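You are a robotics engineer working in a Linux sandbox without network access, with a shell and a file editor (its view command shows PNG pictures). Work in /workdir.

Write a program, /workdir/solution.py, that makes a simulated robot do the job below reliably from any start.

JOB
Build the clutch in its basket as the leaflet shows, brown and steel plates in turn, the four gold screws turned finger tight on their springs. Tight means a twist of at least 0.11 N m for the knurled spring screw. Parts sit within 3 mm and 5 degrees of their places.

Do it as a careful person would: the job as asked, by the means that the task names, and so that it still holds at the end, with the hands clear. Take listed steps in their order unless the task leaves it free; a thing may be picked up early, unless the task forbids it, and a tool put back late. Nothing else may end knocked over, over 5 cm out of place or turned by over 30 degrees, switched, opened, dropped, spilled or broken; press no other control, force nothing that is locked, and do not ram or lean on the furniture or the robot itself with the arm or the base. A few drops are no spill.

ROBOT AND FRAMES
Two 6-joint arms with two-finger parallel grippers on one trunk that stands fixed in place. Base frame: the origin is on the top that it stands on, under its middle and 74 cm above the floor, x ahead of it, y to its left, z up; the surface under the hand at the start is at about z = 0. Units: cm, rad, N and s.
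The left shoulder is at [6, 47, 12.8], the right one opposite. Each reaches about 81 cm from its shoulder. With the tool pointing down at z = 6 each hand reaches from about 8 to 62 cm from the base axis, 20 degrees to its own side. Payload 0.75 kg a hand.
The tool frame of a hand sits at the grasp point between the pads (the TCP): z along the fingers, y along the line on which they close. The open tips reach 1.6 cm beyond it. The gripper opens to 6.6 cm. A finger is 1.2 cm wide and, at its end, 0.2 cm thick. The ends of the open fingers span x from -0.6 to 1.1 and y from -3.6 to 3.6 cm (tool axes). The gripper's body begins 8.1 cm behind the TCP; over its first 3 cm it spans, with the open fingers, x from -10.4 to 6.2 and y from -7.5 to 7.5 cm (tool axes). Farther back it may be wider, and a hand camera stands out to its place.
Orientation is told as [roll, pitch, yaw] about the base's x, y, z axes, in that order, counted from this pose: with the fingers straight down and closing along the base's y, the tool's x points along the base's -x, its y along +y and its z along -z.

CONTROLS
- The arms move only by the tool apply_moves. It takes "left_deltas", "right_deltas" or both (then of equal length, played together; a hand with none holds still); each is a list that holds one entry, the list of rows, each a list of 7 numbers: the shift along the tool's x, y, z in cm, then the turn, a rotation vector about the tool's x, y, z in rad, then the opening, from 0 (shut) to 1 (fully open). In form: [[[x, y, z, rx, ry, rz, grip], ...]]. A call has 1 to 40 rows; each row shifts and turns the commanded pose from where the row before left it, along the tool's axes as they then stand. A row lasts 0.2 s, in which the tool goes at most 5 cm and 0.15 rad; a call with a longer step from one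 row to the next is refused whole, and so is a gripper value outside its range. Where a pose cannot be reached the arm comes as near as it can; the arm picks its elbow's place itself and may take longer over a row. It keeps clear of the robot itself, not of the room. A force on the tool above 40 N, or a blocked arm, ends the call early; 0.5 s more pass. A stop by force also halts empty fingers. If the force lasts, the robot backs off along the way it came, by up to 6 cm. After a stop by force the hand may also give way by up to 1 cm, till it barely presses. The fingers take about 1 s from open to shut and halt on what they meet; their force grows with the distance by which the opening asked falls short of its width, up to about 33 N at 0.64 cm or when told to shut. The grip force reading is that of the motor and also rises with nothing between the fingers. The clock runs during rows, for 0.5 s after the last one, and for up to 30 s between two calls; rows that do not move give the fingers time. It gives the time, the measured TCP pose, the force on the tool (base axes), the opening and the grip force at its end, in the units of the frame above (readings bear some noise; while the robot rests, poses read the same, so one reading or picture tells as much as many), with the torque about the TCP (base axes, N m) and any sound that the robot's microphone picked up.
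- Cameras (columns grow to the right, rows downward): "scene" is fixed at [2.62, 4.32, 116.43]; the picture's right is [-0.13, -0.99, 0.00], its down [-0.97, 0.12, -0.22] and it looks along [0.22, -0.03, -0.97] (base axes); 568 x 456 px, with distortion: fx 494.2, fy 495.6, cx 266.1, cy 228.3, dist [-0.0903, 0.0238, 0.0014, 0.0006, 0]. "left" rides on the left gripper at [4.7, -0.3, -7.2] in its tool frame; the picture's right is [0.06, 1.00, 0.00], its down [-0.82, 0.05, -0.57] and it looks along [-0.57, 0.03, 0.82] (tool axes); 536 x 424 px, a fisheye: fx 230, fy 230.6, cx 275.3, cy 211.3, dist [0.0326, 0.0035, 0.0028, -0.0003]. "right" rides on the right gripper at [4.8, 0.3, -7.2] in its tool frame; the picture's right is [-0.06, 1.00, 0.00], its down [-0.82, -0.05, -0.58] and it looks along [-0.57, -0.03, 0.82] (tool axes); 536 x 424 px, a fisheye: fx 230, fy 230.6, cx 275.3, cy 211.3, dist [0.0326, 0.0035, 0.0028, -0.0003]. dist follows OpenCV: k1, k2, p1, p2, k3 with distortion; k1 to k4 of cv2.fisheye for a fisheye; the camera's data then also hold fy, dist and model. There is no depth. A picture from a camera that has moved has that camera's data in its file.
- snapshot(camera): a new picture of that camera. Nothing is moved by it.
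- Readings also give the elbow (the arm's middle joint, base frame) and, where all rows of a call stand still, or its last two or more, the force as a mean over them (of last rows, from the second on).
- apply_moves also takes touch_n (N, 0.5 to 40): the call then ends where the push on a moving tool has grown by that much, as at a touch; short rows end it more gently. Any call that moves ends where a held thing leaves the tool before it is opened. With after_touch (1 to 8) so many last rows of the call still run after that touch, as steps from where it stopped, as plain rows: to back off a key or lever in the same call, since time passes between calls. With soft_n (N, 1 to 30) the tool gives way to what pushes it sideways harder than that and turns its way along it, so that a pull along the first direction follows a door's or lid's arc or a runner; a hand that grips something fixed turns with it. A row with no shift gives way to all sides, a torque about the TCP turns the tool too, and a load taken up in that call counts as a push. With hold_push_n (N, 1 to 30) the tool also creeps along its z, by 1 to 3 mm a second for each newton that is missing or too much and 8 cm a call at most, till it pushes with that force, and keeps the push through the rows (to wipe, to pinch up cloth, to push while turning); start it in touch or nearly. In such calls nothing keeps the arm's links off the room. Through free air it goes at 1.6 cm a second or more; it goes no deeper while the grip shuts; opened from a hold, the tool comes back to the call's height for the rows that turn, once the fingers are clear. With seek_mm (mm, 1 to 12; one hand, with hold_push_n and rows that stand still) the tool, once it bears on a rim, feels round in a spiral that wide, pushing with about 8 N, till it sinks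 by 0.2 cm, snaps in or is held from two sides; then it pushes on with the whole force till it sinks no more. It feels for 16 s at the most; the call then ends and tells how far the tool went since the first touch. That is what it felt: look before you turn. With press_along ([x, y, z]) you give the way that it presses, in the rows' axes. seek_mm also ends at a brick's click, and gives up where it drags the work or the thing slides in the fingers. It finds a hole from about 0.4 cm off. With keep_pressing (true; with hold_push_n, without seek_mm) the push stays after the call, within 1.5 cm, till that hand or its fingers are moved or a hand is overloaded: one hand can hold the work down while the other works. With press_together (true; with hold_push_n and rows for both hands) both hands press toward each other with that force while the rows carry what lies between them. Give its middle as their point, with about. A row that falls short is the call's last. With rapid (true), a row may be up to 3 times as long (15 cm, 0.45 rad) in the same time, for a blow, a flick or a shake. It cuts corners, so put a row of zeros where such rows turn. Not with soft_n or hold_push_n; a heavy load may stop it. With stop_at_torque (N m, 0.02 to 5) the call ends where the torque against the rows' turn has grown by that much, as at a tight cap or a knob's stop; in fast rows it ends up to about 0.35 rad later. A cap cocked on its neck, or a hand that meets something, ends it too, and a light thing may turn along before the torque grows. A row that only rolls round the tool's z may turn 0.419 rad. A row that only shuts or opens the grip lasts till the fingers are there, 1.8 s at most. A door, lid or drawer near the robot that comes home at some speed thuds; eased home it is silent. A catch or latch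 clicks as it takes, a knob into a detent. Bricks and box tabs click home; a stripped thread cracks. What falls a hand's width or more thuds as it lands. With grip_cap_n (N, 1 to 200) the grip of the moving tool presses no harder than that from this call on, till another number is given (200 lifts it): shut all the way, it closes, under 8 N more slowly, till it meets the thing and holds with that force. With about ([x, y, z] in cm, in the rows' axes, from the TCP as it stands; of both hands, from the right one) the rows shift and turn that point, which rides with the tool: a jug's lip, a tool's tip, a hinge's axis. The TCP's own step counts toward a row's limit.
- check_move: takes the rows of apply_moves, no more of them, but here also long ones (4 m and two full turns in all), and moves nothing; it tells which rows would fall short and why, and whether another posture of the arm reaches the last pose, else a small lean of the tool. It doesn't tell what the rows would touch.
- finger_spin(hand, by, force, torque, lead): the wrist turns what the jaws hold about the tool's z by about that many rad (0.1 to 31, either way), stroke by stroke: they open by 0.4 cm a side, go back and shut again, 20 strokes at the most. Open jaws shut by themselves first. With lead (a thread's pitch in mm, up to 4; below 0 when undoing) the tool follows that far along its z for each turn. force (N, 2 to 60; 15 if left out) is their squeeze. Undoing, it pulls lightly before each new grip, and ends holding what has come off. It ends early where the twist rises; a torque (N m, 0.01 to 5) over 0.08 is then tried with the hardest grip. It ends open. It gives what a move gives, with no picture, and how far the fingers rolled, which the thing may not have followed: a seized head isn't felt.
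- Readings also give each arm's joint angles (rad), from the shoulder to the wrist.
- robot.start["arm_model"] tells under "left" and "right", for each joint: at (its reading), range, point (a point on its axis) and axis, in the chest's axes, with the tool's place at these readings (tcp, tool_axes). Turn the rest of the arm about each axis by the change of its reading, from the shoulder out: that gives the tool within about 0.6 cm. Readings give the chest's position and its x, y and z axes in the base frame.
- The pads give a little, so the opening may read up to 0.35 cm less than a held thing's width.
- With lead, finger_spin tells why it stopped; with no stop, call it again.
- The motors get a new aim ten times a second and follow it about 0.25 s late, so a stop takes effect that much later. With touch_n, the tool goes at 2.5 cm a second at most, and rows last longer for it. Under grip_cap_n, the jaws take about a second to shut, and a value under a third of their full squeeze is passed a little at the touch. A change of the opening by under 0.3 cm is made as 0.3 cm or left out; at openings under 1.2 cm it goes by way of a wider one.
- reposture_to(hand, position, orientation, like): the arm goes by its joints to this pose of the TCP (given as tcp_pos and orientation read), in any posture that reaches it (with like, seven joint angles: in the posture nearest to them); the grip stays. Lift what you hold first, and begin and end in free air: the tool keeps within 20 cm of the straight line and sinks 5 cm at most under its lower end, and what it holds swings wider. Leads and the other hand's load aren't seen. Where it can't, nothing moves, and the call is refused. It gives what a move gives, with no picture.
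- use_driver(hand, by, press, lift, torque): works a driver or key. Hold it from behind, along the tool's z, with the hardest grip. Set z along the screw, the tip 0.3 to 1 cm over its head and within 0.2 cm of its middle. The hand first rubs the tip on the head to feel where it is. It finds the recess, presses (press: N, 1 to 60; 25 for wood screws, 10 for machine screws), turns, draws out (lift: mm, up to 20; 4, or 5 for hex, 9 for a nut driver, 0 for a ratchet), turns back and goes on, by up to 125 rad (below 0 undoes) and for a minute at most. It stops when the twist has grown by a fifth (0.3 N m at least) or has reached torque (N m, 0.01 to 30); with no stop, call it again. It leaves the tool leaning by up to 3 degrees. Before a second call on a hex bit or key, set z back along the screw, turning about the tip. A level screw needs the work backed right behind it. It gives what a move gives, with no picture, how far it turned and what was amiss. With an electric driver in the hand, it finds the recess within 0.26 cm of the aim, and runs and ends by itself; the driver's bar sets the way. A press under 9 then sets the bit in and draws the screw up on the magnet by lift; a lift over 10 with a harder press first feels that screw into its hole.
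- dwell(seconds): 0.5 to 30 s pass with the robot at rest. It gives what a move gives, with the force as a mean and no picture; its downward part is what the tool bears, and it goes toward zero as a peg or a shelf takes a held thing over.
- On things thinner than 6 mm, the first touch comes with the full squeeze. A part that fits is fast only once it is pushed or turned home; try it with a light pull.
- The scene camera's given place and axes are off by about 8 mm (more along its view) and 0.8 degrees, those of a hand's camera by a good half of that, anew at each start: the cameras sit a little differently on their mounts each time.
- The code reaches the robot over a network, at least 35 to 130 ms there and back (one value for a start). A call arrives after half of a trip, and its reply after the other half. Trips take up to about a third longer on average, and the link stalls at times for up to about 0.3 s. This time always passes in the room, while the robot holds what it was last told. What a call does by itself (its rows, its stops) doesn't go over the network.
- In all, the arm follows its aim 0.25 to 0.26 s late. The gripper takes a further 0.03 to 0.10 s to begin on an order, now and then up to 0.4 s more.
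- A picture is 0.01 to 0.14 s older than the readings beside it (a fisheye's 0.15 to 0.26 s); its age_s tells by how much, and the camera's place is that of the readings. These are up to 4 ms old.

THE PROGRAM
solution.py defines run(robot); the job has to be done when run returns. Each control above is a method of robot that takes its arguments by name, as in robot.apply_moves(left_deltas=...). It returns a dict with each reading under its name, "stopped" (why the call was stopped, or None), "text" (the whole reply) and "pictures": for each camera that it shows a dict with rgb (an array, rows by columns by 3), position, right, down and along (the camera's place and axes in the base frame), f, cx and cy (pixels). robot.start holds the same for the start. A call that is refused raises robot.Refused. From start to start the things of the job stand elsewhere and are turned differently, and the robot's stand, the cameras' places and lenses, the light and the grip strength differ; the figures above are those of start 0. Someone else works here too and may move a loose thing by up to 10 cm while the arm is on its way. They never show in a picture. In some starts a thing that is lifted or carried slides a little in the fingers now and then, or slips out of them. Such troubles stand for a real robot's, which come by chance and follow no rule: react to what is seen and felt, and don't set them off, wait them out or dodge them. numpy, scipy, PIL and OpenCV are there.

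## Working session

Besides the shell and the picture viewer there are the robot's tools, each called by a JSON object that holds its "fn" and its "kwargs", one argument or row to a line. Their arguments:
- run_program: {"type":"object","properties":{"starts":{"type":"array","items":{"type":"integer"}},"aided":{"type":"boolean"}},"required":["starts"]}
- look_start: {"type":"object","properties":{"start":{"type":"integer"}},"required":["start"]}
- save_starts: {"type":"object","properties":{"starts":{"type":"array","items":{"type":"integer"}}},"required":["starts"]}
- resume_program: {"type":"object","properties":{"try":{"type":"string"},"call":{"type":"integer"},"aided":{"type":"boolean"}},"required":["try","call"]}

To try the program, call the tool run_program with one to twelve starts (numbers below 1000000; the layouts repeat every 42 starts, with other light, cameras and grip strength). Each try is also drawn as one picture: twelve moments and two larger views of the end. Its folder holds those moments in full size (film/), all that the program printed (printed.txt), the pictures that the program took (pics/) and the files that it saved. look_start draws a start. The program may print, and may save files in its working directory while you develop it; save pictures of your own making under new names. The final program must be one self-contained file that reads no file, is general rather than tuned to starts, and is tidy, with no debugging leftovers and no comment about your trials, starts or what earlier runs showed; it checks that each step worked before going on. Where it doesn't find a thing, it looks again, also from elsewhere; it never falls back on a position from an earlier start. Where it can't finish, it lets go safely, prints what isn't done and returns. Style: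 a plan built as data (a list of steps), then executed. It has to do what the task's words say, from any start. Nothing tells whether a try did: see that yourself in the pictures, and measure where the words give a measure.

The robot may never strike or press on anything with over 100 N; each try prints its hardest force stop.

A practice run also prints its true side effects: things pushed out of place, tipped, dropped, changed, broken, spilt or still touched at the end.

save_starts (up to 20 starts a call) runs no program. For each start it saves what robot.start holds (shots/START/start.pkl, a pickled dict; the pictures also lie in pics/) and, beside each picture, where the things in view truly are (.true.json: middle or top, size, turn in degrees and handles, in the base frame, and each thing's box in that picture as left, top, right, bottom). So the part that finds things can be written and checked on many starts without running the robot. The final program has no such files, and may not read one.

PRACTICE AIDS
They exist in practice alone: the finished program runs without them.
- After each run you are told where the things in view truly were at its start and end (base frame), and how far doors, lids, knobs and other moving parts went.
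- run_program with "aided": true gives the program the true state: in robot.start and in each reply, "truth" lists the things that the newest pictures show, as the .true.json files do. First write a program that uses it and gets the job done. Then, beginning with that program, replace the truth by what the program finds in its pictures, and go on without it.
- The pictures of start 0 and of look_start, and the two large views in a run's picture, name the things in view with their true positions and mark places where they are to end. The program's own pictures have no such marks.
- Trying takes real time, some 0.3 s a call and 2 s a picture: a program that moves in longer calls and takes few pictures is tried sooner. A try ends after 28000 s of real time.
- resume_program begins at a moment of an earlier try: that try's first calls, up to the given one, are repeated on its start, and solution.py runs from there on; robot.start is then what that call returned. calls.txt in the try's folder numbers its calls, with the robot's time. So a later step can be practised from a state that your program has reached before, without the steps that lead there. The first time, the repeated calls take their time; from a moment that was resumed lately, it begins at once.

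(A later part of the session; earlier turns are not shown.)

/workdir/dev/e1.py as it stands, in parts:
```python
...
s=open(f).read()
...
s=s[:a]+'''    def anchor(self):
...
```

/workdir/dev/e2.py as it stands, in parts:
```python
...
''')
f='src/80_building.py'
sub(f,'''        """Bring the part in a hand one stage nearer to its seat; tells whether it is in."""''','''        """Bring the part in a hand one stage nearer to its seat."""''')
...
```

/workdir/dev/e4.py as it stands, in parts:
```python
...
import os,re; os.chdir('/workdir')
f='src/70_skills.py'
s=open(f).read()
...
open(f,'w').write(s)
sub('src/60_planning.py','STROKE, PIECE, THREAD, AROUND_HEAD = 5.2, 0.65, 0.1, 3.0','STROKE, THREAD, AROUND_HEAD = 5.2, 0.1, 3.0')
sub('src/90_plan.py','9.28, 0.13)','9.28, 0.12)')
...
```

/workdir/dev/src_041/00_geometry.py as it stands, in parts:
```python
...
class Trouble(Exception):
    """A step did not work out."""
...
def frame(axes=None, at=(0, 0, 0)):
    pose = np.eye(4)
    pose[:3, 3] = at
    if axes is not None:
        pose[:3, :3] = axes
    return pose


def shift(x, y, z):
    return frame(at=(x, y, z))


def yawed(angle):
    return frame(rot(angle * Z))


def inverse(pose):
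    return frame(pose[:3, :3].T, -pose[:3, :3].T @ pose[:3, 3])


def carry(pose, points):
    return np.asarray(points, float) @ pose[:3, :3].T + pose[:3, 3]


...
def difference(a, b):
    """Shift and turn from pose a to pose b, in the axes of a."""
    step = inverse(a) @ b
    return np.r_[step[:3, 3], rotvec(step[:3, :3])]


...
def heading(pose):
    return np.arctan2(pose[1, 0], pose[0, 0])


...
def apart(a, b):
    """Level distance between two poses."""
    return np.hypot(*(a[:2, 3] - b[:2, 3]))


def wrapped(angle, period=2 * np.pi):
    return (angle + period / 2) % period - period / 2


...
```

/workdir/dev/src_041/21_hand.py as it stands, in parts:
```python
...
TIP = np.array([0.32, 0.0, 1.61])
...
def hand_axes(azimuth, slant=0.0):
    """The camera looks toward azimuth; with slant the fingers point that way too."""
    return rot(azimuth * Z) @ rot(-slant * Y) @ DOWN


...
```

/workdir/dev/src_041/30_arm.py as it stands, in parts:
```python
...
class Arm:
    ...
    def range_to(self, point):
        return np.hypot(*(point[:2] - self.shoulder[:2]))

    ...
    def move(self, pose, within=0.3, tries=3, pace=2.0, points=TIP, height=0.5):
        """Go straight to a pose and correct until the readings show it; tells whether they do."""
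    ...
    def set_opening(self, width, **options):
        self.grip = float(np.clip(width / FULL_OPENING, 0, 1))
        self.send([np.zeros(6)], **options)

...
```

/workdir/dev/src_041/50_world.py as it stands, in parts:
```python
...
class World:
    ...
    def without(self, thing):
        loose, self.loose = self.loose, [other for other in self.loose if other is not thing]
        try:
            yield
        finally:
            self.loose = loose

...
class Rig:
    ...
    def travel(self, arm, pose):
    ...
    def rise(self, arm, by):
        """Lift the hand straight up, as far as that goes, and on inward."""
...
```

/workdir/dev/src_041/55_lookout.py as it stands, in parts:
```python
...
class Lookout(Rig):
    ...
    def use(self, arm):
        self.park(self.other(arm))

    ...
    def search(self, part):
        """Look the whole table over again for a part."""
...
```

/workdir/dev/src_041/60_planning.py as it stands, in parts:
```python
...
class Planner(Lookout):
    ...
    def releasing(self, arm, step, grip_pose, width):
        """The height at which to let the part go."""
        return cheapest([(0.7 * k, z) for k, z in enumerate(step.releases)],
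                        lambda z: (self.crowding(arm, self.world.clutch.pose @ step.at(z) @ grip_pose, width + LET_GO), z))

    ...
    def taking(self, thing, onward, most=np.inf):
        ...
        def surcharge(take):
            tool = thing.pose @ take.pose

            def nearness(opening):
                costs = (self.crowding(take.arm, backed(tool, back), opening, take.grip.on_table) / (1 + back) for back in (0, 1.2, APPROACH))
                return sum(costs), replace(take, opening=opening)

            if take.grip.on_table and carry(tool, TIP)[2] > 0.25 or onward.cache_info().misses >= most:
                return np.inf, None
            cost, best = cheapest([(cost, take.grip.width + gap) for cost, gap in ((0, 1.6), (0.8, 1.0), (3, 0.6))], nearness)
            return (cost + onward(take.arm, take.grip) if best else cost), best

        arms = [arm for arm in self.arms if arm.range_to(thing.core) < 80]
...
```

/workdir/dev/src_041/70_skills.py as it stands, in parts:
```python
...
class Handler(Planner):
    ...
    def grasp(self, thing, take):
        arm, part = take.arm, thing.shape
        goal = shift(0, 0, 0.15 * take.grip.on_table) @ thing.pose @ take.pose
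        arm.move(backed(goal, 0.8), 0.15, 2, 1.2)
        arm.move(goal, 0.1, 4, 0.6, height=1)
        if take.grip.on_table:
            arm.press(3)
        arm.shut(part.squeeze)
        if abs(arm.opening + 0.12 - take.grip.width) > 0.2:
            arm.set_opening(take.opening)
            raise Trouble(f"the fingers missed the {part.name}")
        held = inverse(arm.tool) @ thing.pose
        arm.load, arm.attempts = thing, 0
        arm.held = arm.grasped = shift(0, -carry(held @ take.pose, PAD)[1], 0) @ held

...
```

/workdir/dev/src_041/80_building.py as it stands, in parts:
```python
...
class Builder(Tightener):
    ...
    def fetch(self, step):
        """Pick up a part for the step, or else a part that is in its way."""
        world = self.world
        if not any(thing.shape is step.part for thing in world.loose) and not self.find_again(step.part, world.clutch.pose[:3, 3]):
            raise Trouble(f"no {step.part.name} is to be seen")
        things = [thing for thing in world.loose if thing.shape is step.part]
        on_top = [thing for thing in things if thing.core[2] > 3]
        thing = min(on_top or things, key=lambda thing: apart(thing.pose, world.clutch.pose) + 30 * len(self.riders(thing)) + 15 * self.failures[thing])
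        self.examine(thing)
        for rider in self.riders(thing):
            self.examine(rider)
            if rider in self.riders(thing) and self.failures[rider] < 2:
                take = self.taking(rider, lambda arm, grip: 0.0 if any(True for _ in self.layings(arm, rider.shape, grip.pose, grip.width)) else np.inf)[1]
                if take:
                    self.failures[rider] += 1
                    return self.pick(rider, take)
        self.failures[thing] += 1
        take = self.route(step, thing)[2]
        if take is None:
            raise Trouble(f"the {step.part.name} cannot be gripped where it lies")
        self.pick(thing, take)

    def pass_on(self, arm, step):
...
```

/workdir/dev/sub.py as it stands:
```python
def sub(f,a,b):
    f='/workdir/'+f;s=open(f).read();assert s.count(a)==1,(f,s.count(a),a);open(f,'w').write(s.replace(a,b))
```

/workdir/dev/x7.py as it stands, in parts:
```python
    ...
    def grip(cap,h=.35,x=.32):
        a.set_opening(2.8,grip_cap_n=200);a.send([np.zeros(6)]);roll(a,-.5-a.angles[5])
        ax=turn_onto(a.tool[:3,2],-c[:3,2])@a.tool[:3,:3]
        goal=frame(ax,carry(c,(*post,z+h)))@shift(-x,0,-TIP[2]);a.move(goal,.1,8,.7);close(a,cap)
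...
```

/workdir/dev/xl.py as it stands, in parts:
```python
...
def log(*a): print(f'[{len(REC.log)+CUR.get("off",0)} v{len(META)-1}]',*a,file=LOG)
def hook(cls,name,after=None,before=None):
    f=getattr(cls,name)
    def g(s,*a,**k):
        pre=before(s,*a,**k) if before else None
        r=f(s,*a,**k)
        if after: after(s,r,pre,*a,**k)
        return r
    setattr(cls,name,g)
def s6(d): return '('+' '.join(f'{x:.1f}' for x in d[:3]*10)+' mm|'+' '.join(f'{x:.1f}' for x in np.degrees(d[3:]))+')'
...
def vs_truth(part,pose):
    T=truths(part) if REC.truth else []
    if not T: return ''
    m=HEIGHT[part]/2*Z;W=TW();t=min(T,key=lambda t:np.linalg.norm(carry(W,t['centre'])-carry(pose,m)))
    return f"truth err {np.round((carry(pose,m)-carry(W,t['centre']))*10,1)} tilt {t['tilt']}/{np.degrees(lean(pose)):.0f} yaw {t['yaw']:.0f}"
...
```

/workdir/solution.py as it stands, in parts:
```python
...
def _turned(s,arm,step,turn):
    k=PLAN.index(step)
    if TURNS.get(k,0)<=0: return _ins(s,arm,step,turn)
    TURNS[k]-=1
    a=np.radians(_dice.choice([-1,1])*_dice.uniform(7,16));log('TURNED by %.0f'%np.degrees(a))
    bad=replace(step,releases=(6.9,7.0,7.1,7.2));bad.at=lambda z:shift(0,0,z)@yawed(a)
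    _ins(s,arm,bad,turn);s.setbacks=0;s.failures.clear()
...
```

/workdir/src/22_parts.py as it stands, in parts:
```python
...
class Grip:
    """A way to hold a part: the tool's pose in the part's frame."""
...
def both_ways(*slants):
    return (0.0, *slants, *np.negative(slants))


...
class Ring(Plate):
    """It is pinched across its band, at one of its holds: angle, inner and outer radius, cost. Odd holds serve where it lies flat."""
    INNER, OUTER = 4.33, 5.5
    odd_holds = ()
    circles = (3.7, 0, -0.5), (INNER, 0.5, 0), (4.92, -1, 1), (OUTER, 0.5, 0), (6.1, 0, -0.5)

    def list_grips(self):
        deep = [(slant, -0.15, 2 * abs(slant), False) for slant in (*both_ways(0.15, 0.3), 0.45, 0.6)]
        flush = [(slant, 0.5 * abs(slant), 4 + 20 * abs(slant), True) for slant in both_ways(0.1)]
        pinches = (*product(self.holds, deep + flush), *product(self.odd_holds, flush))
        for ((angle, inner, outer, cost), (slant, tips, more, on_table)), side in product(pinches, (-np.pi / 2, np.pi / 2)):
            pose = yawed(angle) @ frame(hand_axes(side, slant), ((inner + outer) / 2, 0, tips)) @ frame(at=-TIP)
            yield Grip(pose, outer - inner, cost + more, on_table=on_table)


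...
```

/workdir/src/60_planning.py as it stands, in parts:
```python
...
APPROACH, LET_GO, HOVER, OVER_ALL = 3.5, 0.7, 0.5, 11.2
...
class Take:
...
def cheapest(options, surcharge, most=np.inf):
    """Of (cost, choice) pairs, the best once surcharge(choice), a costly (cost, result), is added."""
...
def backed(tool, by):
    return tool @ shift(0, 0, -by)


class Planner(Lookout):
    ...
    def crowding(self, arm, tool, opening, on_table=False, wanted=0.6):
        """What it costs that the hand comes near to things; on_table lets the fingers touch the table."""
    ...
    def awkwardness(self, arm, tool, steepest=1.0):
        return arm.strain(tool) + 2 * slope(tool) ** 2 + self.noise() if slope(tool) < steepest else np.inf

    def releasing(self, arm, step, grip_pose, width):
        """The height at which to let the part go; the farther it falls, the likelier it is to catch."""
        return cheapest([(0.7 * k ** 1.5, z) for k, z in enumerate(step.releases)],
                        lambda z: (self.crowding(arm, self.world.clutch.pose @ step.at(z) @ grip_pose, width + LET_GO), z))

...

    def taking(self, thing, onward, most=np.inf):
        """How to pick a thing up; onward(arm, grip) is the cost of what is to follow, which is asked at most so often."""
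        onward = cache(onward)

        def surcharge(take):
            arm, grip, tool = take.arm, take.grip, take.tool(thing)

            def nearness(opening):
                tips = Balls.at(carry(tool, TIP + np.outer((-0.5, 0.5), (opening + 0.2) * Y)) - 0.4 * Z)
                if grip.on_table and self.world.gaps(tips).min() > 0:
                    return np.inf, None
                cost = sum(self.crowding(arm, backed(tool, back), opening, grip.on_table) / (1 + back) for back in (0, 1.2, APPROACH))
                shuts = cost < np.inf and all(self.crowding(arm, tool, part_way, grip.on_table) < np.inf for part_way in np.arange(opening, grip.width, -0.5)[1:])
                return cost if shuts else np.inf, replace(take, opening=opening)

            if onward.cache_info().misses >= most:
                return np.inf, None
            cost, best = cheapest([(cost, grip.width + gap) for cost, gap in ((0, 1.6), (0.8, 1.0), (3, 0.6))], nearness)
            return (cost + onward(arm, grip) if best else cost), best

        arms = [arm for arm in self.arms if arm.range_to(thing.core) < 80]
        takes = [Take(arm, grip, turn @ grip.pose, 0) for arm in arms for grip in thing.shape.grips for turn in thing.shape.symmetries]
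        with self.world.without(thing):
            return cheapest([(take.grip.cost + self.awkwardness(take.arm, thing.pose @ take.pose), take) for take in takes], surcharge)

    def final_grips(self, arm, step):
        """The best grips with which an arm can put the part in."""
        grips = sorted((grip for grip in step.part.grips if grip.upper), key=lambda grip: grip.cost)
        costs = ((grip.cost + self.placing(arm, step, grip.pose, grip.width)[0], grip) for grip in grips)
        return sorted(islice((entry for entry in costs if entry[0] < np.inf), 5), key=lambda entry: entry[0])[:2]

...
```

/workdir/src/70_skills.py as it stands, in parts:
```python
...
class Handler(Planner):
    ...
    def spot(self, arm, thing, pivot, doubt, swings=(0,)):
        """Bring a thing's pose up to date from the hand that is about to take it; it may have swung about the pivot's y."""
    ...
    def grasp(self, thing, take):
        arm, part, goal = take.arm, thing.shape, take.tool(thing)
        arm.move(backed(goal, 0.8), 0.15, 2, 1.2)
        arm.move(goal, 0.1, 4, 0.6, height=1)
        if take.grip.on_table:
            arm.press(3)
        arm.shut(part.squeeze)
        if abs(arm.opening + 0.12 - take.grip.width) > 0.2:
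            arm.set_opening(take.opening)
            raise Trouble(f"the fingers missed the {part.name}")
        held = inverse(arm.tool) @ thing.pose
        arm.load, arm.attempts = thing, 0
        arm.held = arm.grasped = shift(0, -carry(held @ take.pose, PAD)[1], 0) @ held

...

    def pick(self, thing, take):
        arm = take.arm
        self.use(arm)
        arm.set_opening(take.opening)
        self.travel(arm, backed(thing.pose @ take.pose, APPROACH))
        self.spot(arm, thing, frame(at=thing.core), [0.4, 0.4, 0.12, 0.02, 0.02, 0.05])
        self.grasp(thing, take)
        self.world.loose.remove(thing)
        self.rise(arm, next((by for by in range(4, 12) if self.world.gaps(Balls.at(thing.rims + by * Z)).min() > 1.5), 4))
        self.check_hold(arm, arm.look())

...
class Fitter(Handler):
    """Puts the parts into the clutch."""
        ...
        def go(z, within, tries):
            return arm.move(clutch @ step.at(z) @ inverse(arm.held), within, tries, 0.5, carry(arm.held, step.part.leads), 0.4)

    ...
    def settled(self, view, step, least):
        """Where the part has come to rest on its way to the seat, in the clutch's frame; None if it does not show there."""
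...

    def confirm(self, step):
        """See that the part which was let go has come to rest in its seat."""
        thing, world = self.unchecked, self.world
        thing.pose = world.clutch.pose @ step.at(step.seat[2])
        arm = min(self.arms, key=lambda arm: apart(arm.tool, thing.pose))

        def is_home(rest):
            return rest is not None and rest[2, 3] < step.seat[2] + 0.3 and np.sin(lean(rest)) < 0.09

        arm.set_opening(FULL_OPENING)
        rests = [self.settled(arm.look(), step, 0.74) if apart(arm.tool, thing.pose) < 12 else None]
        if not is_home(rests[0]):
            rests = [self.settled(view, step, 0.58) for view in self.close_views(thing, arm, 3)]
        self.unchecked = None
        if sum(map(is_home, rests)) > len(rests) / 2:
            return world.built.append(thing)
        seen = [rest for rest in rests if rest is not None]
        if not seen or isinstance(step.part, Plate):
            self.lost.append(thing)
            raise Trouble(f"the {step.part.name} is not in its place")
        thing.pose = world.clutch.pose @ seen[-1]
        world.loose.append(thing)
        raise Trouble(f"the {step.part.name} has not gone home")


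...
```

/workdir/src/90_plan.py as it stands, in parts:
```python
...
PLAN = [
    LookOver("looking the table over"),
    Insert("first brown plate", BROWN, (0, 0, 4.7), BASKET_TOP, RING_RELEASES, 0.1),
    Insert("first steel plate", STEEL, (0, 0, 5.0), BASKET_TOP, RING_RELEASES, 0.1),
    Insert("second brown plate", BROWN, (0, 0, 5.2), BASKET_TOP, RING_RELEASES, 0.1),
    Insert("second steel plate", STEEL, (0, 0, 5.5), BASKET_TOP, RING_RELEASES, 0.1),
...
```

View /workdir/dev/a.png

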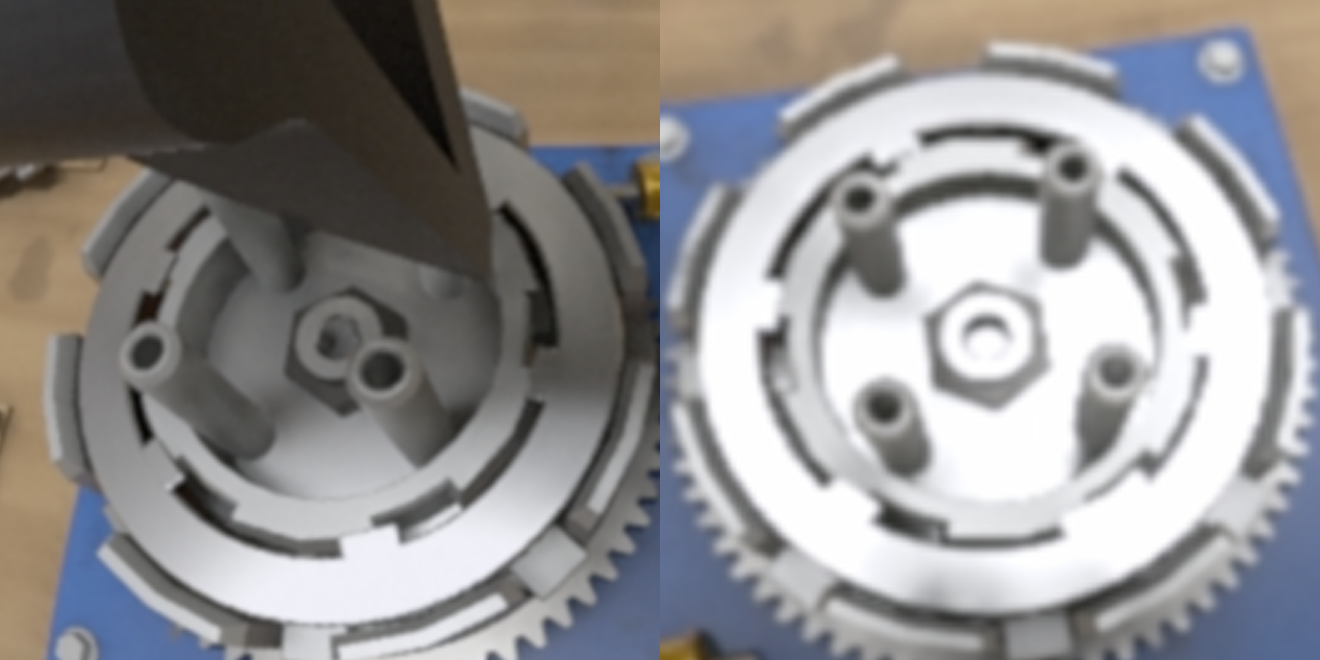

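```bash
cd /workdir/dev; cp src_041/22_parts.py ../src/22_parts.py; cp src_041/60_planning.py ../src/60_planning.py; cat > e.py <<'EOF'
from sub import sub
sub('src/60_planning.py','''        """The height at which to let the part go."""
        return cheapest([(0.7 * k, z)''','''        """The height at which to let the part go; the farther it falls, the likelier it is to catch."""
        return cheapest([(0.7 * k ** 1.5, z)''')
sub('src/60_planning.py','''            tool = thing.pose @ take.pose

            def nearness(opening):
                costs = (self.crowding(take.arm, backed(tool, back), opening, take.grip.on_table) / (1 + back) for back in (0, 1.2, APPROACH))
                return sum(costs), replace(take, opening=opening)

            if take.grip.on_table and carry(tool, TIP)[2] > 0.25 or onward.cache_info().misses >= most:
                return np.inf, None
            cost, best = cheapest([(cost, take.grip.width + gap) for cost, gap in ((0, 1.6), (0.8, 1.0), (3, 0.6))], nearness)
            return (cost + onward(take.arm, take.grip) if best else cost), best
''','''            arm, grip, tool = take.arm, take.grip, thing.pose @ take.pose

            def nearness(opening):
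                cost = sum(self.crowding(arm, backed(tool, back), opening, grip.on_table) / (1 + back) for back in (0, 1.2, APPROACH))
                shutting = (self.crowding(arm, tool, width, grip.on_table) for width in np.arange(opening - 0.5, grip.width + 0.05, -0.5))
                return cost if cost < np.inf and max(shutting) < np.inf else np.inf, replace(take, opening=opening)

            if grip.on_table and carry(tool, TIP)[2] > 0.25 or onward.cache_info().misses >= most:
                return np.inf, None
            cost, best = cheapest([(cost, grip.width + gap) for cost, gap in ((0, 1.6), (0.8, 1.0), (3, 0.6))], nearness)
            return (cost + onward(arm, grip) if best else cost), best
''')
sub('src/60_planning.py','''    def final_grips(self, arm, step):''','''    def touching(self, thing):
        """How to set the shut fingers on a ring's band, where it is highest."""
        def cost(take):
            tool = thing.pose @ take.pose
            return take.grip.cost + self.awkwardness(take.arm, tool) + 8 * (thing.core - carry(tool, TIP))[2]

        with self.world.without(thing):
            return cheapest([(cost(take), take) for take in self.takes(thing, thing.shape.touches)],
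                            lambda take: (self.crowding(take.arm, thing.pose @ take.pose, 0), take))

    def final_grips(self, arm, step):''')
sub('src/60_planning.py','''        arms = [arm for arm in self.arms if arm.range_to(thing.core) < 80]
        takes = [Take(arm, grip, turn @ grip.pose, 0) for arm in arms for grip in thing.shape.grips for turn in thing.shape.symmetries]
''','''        takes = self.takes(thing, thing.shape.grips)
''')
sub('src/60_planning.py','''    def taking(self, thing, onward, most=np.inf):''','''    def takes(self, thing, grips):
        arms = [arm for arm in self.arms if arm.range_to(thing.core) < 80]
        return [Take(arm, grip, turn @ grip.pose, grip.width + 1.6) for arm in arms for grip in grips for turn in thing.shape.symmetries]

    def taking(self, thing, onward, most=np.inf):''')
sub('src/22_parts.py','''    def list_grips(self):
        for angle, inner, outer, cost in self.holds:''','''    touches = [Grip(frame(hand_axes(side, slant), (4.85, 0, 0)) @ frame(at=-TIP), 1.2, 2 * abs(slant))
               for side in (-np.pi / 2, np.pi / 2) for slant in both_ways(0.15, 0.3)]

    def list_grips(self):
        for angle, inner, outer, cost in self.holds:''')
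sub('src/22_parts.py','''(6.1, 0, -0.5)

    touches''','''(6.1, 0, -0.5)
    touches''')
sub('src/70_skills.py','''        arm, part, goal = take.arm, thing.shape, take.tool(thing)
''','''        arm, part = take.arm, thing.shape
        goal = shift(0, 0, 0.15 * take.grip.on_table) @ thing.pose @ take.pose
''')
sub('src/70_skills.py','''    def pick(self, thing, take):
        arm = take.arm
        self.use(arm)
        arm.set_opening(take.opening)
        self.travel(arm, backed(thing.pose @ take.pose, APPROACH))
        self.spot(arm, thing, frame(at=thing.core), [0.4, 0.4, 0.12, 0.02, 0.02, 0.05])
''','''    def approach(self, thing, take):
        self.use(take.arm)
        take.arm.set_opening(take.opening)
        self.travel(take.arm, backed(thing.pose @ take.pose, APPROACH))
        self.spot(take.arm, thing, frame(at=thing.core), [0.4, 0.4, 0.12, 0.02, 0.02, 0.05])

    def pick(self, thing, take):
        arm = take.arm
        self.approach(thing, take)
''')
sub('src/70_skills.py','''    def confirm(self, step):''','''    def drag_round(self, thing, take):
        """Turn a ring that hangs in the clutch with the fingertips, so that it drops into its slots."""
        arm = take.arm
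        turn = -wrapped(heading(inverse(self.world.clutch.pose) @ thing.pose), 2 * np.pi / thing.shape.folds)
        self.approach(thing, take)
        arm.set_opening(0)
        arm.move(backed(thing.pose @ take.pose, 0.8), 0.15, 2, 1.2)
        self.world.loose.remove(thing)
        self.unchecked = thing
        for angle in (0, turn + 0.08 * np.sign(turn)):
            arm.move(thing.pose @ yawed(angle) @ take.pose, 0.1, 3, 0.3, height=1)
        self.rise(arm, 5)

    def confirm(self, step):''')
sub('src/80_building.py','''        if take is None:
            raise Trouble(f"the {step.part.name} cannot be gripped where it lies")
        self.pick(thing, take)
''','''        if take:
            return self.pick(thing, take)
        hangs = isinstance(step.part, Ring) and apart(thing.pose, world.clutch.pose) < 1
        take = self.touching(thing)[1] if hangs else None
        if take is None:
            raise Trouble(f"the {step.part.name} cannot be gripped where it lies")
        self.drag_round(thing, take)
''')
EOF
python e.py; grep -n "def apart" -A4 ../src/00_geometry.py; grep -n "def heading" -A4 ../src/00_geometry.py
cat > xturn.py <<'EOF'
# ---- dev: steel plates let go turned over the hub
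TURNS={2:1,4:1}
_ins=Fitter.insert
_dice=np.random.default_rng(int(os.getcwd().split('start')[-1].split('/')[0].split('_')[0]))
def _turned(s,arm,step,turn):
    k=PLAN.index(step)
    if TURNS.get(k,0)<=0: return _ins(s,arm,step,turn)
    TURNS[k]-=1
    a=np.radians(_dice.choice([-1,1])*_dice.uniform(6,20));log('TURNED by %.0f'%np.degrees(a))
    bad=replace(step,releases=(6.9,7.0,7.1,7.2));bad.at=lambda z:shift(0,0,z)@yawed(a)
    _ins(s,arm,bad,turn);s.setbacks=0;s.failures.clear()
Fitter.insert=_turned
hook(Fitter,'drag_round',lambda s,r,p,t,k:log('dragged',vs_truth(t.shape,t.pose)),lambda s,t,k:log('DRAG',k.arm.side,s6(difference(s.world.clutch.pose,t.pose)),'turn %.1f'%np.degrees(wrapped(heading(inverse(s.world.clutch.pose)@t.pose),np.pi/3))))
RESUME=('044_start%d/state02'%int(os.getcwd().split('start')[-1].split('/')[0].split('_')[0]),5)
EOF
cd ..; python dev/build.py xbase xexp xl xturn; grep -c . runs/044_start5002/calls.txt; sed -n 153,157p runs/044_start5002/calls.txt | cut -c1-120
```

```text
108:def apart(a, b):
109-    """Level distance between two poses."""
110-    return np.hypot(*(a[:2, 3] - b[:2, 3]))
111-
112-
99:def heading(pose):
100-    return np.arctan2(pose[1, 0], pose[0, 0])
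101-
102-
103-def lean(pose):
315
153 247.2 s apply_moves
154 248.6 s apply_moves
155 248.8 s snapshot
156 253.8 s apply_moves
157 255.0 s reposture_to
```

{"fn": "resume_program", "kwargs": {
  "try": "044_start5002",
  "call": 155,
  "aided": true
}}

```text
start 5002: the program ran to its end; ended at 934 s after 354 calls; force stops 0; side effects: none; picture: runs/045_start5002/film.png
truly, at the start (base frame, cm): brown friction plate middle [28.5, 19.0, 1.5], turned -90.0 degrees; steel clutch plate middle [28.7, -19.1, 1.4], turned -91.0 degrees; brown friction plate middle [28.5, 35.0, 1.5], turned -90.0 degrees; steel clutch plate middle [28.5, -35.0, 1.4], turned -90.0 degrees; brown friction plate middle [44.5, 19.0, 1.5], turned -90.0 degrees; clutch lifter middle [40.6, -22.0, 1.7], turned 101.0 degrees; pressure plate middle [58.5, 35.1, 1.3], turned -110.0 degrees; green clutch spring middle [43.0, -15.7, 1.2], turned -157.0 degrees; green clutch spring middle [46.8, 6.9, 1.2], turned 114.0 degrees; green clutch spring middle [49.5, -9.6, 1.2], turned 37.0 degrees; green clutch spring middle [53.3, -29.2, 1.2], turned -27.0 degrees; knurled spring screw middle [23.7, -30.8, 1.2], turned -30.0 degrees; knurled spring screw middle [23.4, -12.0, 1.2], turned 7.0 degrees; knurled spring screw middle [32.3, -44.1, 1.2], turned -138.0 degrees; knurled spring screw middle [47.1, -3.6, 1.2], turned -13.0 degrees; leaflet middle [66.7, -2.4, 13.3], turned -90.0 degrees
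truly, at the end (base frame, cm): brown friction plate middle [33.0, 0.0, 4.8], turned 180.0 degrees; steel clutch plate middle [33.0, 0.0, 5.0], turned 90.0 degrees; brown friction plate middle [28.5, 35.0, 1.5], turned -90.0 degrees; steel clutch plate middle [33.0, 0.1, 5.5], turned -90.0 degrees; brown friction plate middle [32.9, 0.0, 5.3], turned 180.0 degrees; clutch lifter middle [40.6, -22.0, 1.7], turned 101.0 degrees; pressure plate middle [58.5, 35.1, 1.3], turned -110.0 degrees; green clutch spring middle [43.0, -15.7, 1.2], turned -157.0 degrees; green clutch spring middle [46.8, 6.9, 1.2], turned 114.0 degrees; green clutch spring middle [49.5, -9.6, 1.2], turned 37.0 degrees; green clutch spring middle [53.3, -29.2, 1.2], turned -27.0 degrees; knurled spring screw middle [23.6, -30.8, 1.2], turned -30.0 degrees; knurled spring screw middle [23.4, -12.0, 1.2], turned 7.0 degrees; knurled spring screw middle [32.3, -44.1, 1.2], turned -138.0 degrees; knurled spring screw middle [47.1, -3.6, 1.2], turned -13.0 degrees
first steel plate: the steel plate is not in its place
first steel plate: the steel plate is not in its place
second steel plate: the steel plate is not in its place
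second steel plate: the steel plate is not in its place
t 933.8 MB 341
calls 354 pics 86 cpu 115
```

```bash
cd /workdir/runs; grep -E "TURNED|DRAG|dragged|PICK|settled|TROUBLE|=====|spot" 045_start5002/log.txt | cut -c1-150
```

```text
[155 v-1] ===== first steel plate t 0 cpu 1
[162 v1] PICK steel plate right [ 28.2 -18.7   1.3] slope 0.02 upper True table False open 2.8
[166 v2] spot (-0.8 0.2 0.6 mm|0.0 -0.2 0.3) 0.89 0.89 n110 truth err [ 0.4 -0.4 -0.3] tilt 0/1 yaw -91
[174 v3] TURNED by 17
[191 v7] settled False 0.54 0.52 0.69 0.67 0.66 0.48 n99 False
[199 v10] settled (0.1 1.6 10.3 mm|-0.7 -0.6 2.3) 0.59 0.71 0.80 0.83 0.78 0.60 n115 truth err [ 0.1  0.6 -1.7] tilt 0/1 yaw 106
[199 v10] settled (-0.3 1.4 11.9 mm|-0.4 -0.4 2.6) 0.40 0.50 0.72 0.83 0.61 0.56 n80 truth err [-0.3  0.4 -0.1] tilt 0/1 yaw 106
[199 v10] settled (0.9 0.9 11.2 mm|-0.1 0.3 2.4) 0.36 0.65 0.86 0.88 0.88 0.66 n77 truth err [ 0.9 -0.1 -0.8] tilt 0/0 yaw 106
[199 v10] TROUBLE the steel plate is not in its place in ['run', 'g', 'carry_out', 'advance', 'confirm'] 0.36 0.65 0.86 0.88 0.88 0.66 n77
[229 v18] DRAG right (-0.1 1.9 60.5 mm|-0.7 0.1 16.4) turn 16.4
[233 v19] spot (1.0 -0.7 0.8 mm|0.7 -0.2 -0.1) 0.83 0.80 n105 truth err [ 1.1  0.5 -0.6] tilt 0/0 yaw 106
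[245 v19] dragged truth err [ 2.1  4.5 -9.6] tilt 17/0 yaw 99
[247 v20] settled False 0.65 0.54 0.59 0.52 0.51 0.54 n93 False
[255 v23] settled (0.9 -0.6 19.3 mm|8.1 -6.1 3.4) 0.63 0.67 0.68 0.60 0.58 0.72 n89 truth err [ 1.8  2.3 -1.7] tilt 17/10 yaw 99
[255 v23] settled (-0.1 0.7 -0.4 mm|-2.2 -2.3 2.8) 0.61 0.56 0.61 0.54 0.57 0.57 n94 truth err [  0.8   3.7 -21.4] tilt 17/3 yaw 99
[255 v23] settled (-0.2 -0.8 12.4 mm|1.4 1.5 -3.6) 0.47 0.47 0.58 0.62 0.54 0.50 n68 truth err [ 0.8  2.2 -8.6] tilt 17/2 yaw 99
[255 v23] TROUBLE the steel plate is not in its place in ['run', 'g', 'carry_out', 'advance', 'confirm'] 0.47 0.47 0.58 0.62 0.54 0.50 n68
[285 v31] PICK steel plate left [32.3  0.1  7.1] slope 0.12 upper True table False open 2.8
[291 v32] spot (-0.2 -1.5 0.5 mm|0.6 -0.1 -0.4) 0.76 0.75 n107 truth err [ 0.5 -1.5 -0.8] tilt 17/17 yaw 99
[314 v37] settled (-0.2 -0.7 -1.9 mm|-0.2 0.1 -0.1) 0.85 0.86 0.65 0.42 0.37 0.38 n86 truth err [-0.1 -0.7 -0.9] tilt 0/0 yaw 90
[314 v37] ===== second brown plate t 570.8 cpu 55
[319 v39] PICK brown plate left [43.7 19.5  1.5] slope 0.01 upper True table False open 3.6
[323 v40] spot (0.4 0.2 0.3 mm|-0.7 -0.1 -0.0) 0.77 0.77 n129 truth err [ 0.8 -0.2  0.4] tilt 0/0 yaw -90
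[350 v45] settled (-0.0 -0.4 -1.1 mm|0.2 0.0 0.0) 0.79 0.80 0.47 0.43 0.36 n124 truth err [ 1.  -0.4 -0.6] tilt 0/0 yaw -180
[350 v45] ===== second steel plate t 629.3 cpu 59
[357 v47] PICK steel plate right [ 28.2 -34.6   1.3] slope 0.02 upper True table False open 3.1
[361 v48] spot (0.4 -0.7 0.5 mm|-0.2 -1.0 -0.1) 0.82 0.82 n107 truth err [ 1.6  0.2 -0.5] tilt 0/1 yaw -90
[369 v49] TURNED by -10
[389 v54] settled (-0.2 -0.0 5.4 mm|0.5 -0.7 3.5) 0.81 0.80 0.77 0.70 0.45 n115 truth err [ 0.8 -0.  -1.6] tilt 0/1 yaw -100
[397 v57] settled (-0.2 0.8 5.0 mm|-0.3 -0.2 3.9) 0.81 0.78 0.80 0.56 0.49 n134 truth err [ 0.8  0.8 -2. ] tilt 0/0 yaw -100
[397 v57] settled (-1.6 0.8 5.2 mm|-0.1 0.1 3.9) 0.60 0.82 0.82 0.61 0.68 n122 truth err [-0.6  0.8 -1.8] tilt 0/0 yaw -100
[397 v57] settled (0.4 -0.6 5.0 mm|0.5 -0.4 1.4) 0.83 0.78 0.81 0.82 0.57 n123 truth err [ 1.4 -0.6 -2. ] tilt 0/1 yaw -100
[397 v57] TROUBLE the steel plate is not in its place in ['run', 'g', 'carry_out', 'advance', 'confirm'] 0.83 0.78 0.81 0.82 0.57 n123
[427 v65] DRAG right (-0.9 0.5 60.8 mm|-0.7 0.7 110.2) turn -9.8
[431 v66] spot (-0.7 -0.1 1.3 mm|-0.2 -0.4 -0.1) 0.86 0.89 n105 truth err [ 0.5 -0.2  0.2] tilt 0/0 yaw -100
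[441 v66] dragged truth err [-1.5  2.8 -9.8] tilt 17/0 yaw -103
[443 v67] settled False 0.54 0.56 0.48 0.52 0.47 n107 False
[451 v70] settled False 0.49 0.55 0.46 0.50 0.49 n102 False
[451 v70] settled (-0.2 -0.5 -1.5 mm|-0.0 -0.4 -0.8) 0.61 0.62 0.57 0.59 0.62 n98 truth err [-0.2 -0.5  4.5] tilt 0/0 yaw 90
[451 v70] settled False 0.56 0.54 0.46 0.55 0.48 n97 False
[451 v70] TROUBLE the steel plate is not in its place in ['run', 'g', 'carry_out', 'advance', 'confirm'] 0.56 0.54 0.46 0.55 0.48 n97
[481 v78] PICK steel plate right [32.5  0.2  7.2] slope 0.29 upper True table False open 2.2
[485 v79] spot (0.2 0.2 0.1 mm|-0.9 -0.4 0.1) 0.85 0.86 n101 truth err [ 0.1  0.7 -0.9] tilt 17/17 yaw -103
[508 v85] settled (-0.2 0.3 -0.3 mm|-0.5 0.4 -0.7) 0.81 0.80 0.70 0.61 0.52 n104 truth err [-0.2 -0.7  0.7] tilt 0/1 yaw -90
```

```bash
cd /workdir/dev; cat > t41.py <<'EOF'
import glob,re,collections
import numpy as np
G=collections.defaultdict(list)
for f in sorted(glob.glob('/workdir/runs/0[234]*/log.txt')):
    if int(f.split('/')[3][:3])<24: continue
    L=open(f).read().split('\n');step='';i=0
    while i<len(L):
        l=L[i]
        if '=====' in l: step=l.split('===== ')[1].split(' t ')[0]
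        if '] settled' in l:
            grp=[]
            while i<len(L) and ('] settled' in L[i] or ' clutch (' in L[i] or 'anchor' in L[i]):
                if '] settled' in L[i]: grp.append(L[i])
                i+=1
            ok='TROUBLE' not in L[i]
            kind=step.split()[-2] if 'plate' in step else step.split()[0]
            def d(x):
                s=[float(v) for v in re.findall(r' (\d\.\d\d)(?= )',x.split(' n')[0]+' ')]
                m=re.search(r'\((.*?) mm\|(.*?)\)',x)
                home=m and float(m[1].split()[2])<3 and np.hypot(*map(float,m[2].split()[:2]))<5.2
                t=re.search(r'tilt (\d+)/',x)
                return ('H' if home else 'x' if m else '-')+'%.2f/%.2f'%(s[0],max(s))+(' t'+t[1] if t else '')
            G[kind].append((f.split('/')[3],ok,[d(x) for x in grp]))
            continue
        i+=1
for k,R in G.items():
    one=[float(r[2][0][1:5]) for r in R if len(r[2])==1]
    print(k,len(R),'single',len(one),np.percentile(one,[0,5,25,50]).round(2))
    if k in('brown','steel','pressure'):
        for r in R:
            if len(r[2])>1 and (r[1] or any(x[0]=='H' for x in r[2])): print('  ',*r)
EOF
python t41.py | cut -c1-150
```

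```text
brown 179 single 165 [0.72 0.77 0.81 0.84]
   030_start11 False ['x0.48/0.56 t19', 'H0.55/0.58 t0', 'x0.71/0.71 t0']
   037_start808 True ['-0.73/0.73', 'H0.86/0.86 t0', 'H0.84/0.85 t0', 'H0.84/0.84 t0']
   038_start2186 True ['-0.74/0.77', 'H0.76/0.76 t0', 'H0.84/0.85 t0', 'H0.81/0.81 t0']
   038_start2186 True ['-0.74/0.74', 'H0.85/0.86 t0', 'H0.82/0.82 t0', 'H0.82/0.82 t0']
   040_start174571 True ['-0.73/0.76', 'H0.87/0.87 t0', 'H0.85/0.86 t0', 'H0.89/0.89 t0']
steel 131 single 108 [0.63 0.76 0.79 0.81]
   031_start20 False ['x0.56/0.77 t14', 'x0.59/0.84 t14', 'H0.49/0.56 t14']
   031_start20 False ['-0.38/0.45', 'H0.53/0.53 t7', '-0.40/0.48']
   034_start25 True ['-0.74/0.74', 'H0.87/0.87 t0', 'H0.98/0.98 t0', 'H0.83/0.83 t0']
   037_start1224 True ['-0.72/0.72', 'H0.80/0.81 t0', 'H0.96/0.96 t0', 'H0.77/0.77 t0']
   037_start808 True ['-0.72/0.72', 'H0.85/0.85 t0', 'H0.96/0.97 t0', 'H0.80/0.80 t0']
   045_start5002 False ['-0.65/0.65', 'x0.63/0.72 t17', 'H0.61/0.61 t17', 'x0.47/0.62 t17']
   045_start5002 False ['-0.54/0.56', '-0.49/0.55', 'H0.61/0.62 t0', '-0.56/0.56']
lifter 52 single 46 [0.7  0.73 0.78 0.82]
pressure 55 single 53 [0.49 0.82 0.86 0.88]
spring 208 single 208 [0.77 0.84 0.9  0.96]
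screw 209 single 206 [0.73 0.76 0.79 0.84]
```

```bash
cd /workdir/dev; cat > e.py <<'EOF'
from sub import sub
sub('src/70_skills.py','''"""Turn a ring that hangs in the clutch with the fingertips, so that it drops into its slots."""''','''"""Drag a ring that hangs in the clutch round with the fingertips: it drops into its slots, or tips up and can be gripped."""''')
sub('src/70_skills.py','''self.settled(view, step, 0.58) for view''','''self.settled(view, step, 0.67 if isinstance(step.part, Plate) else 0.58) for view''')
EOF
python e.py; sed -i '/^RESUME=/d' xturn.py; cd ..; python dev/build.py xbase xexp xl xturn
```

```text
(no output)
```

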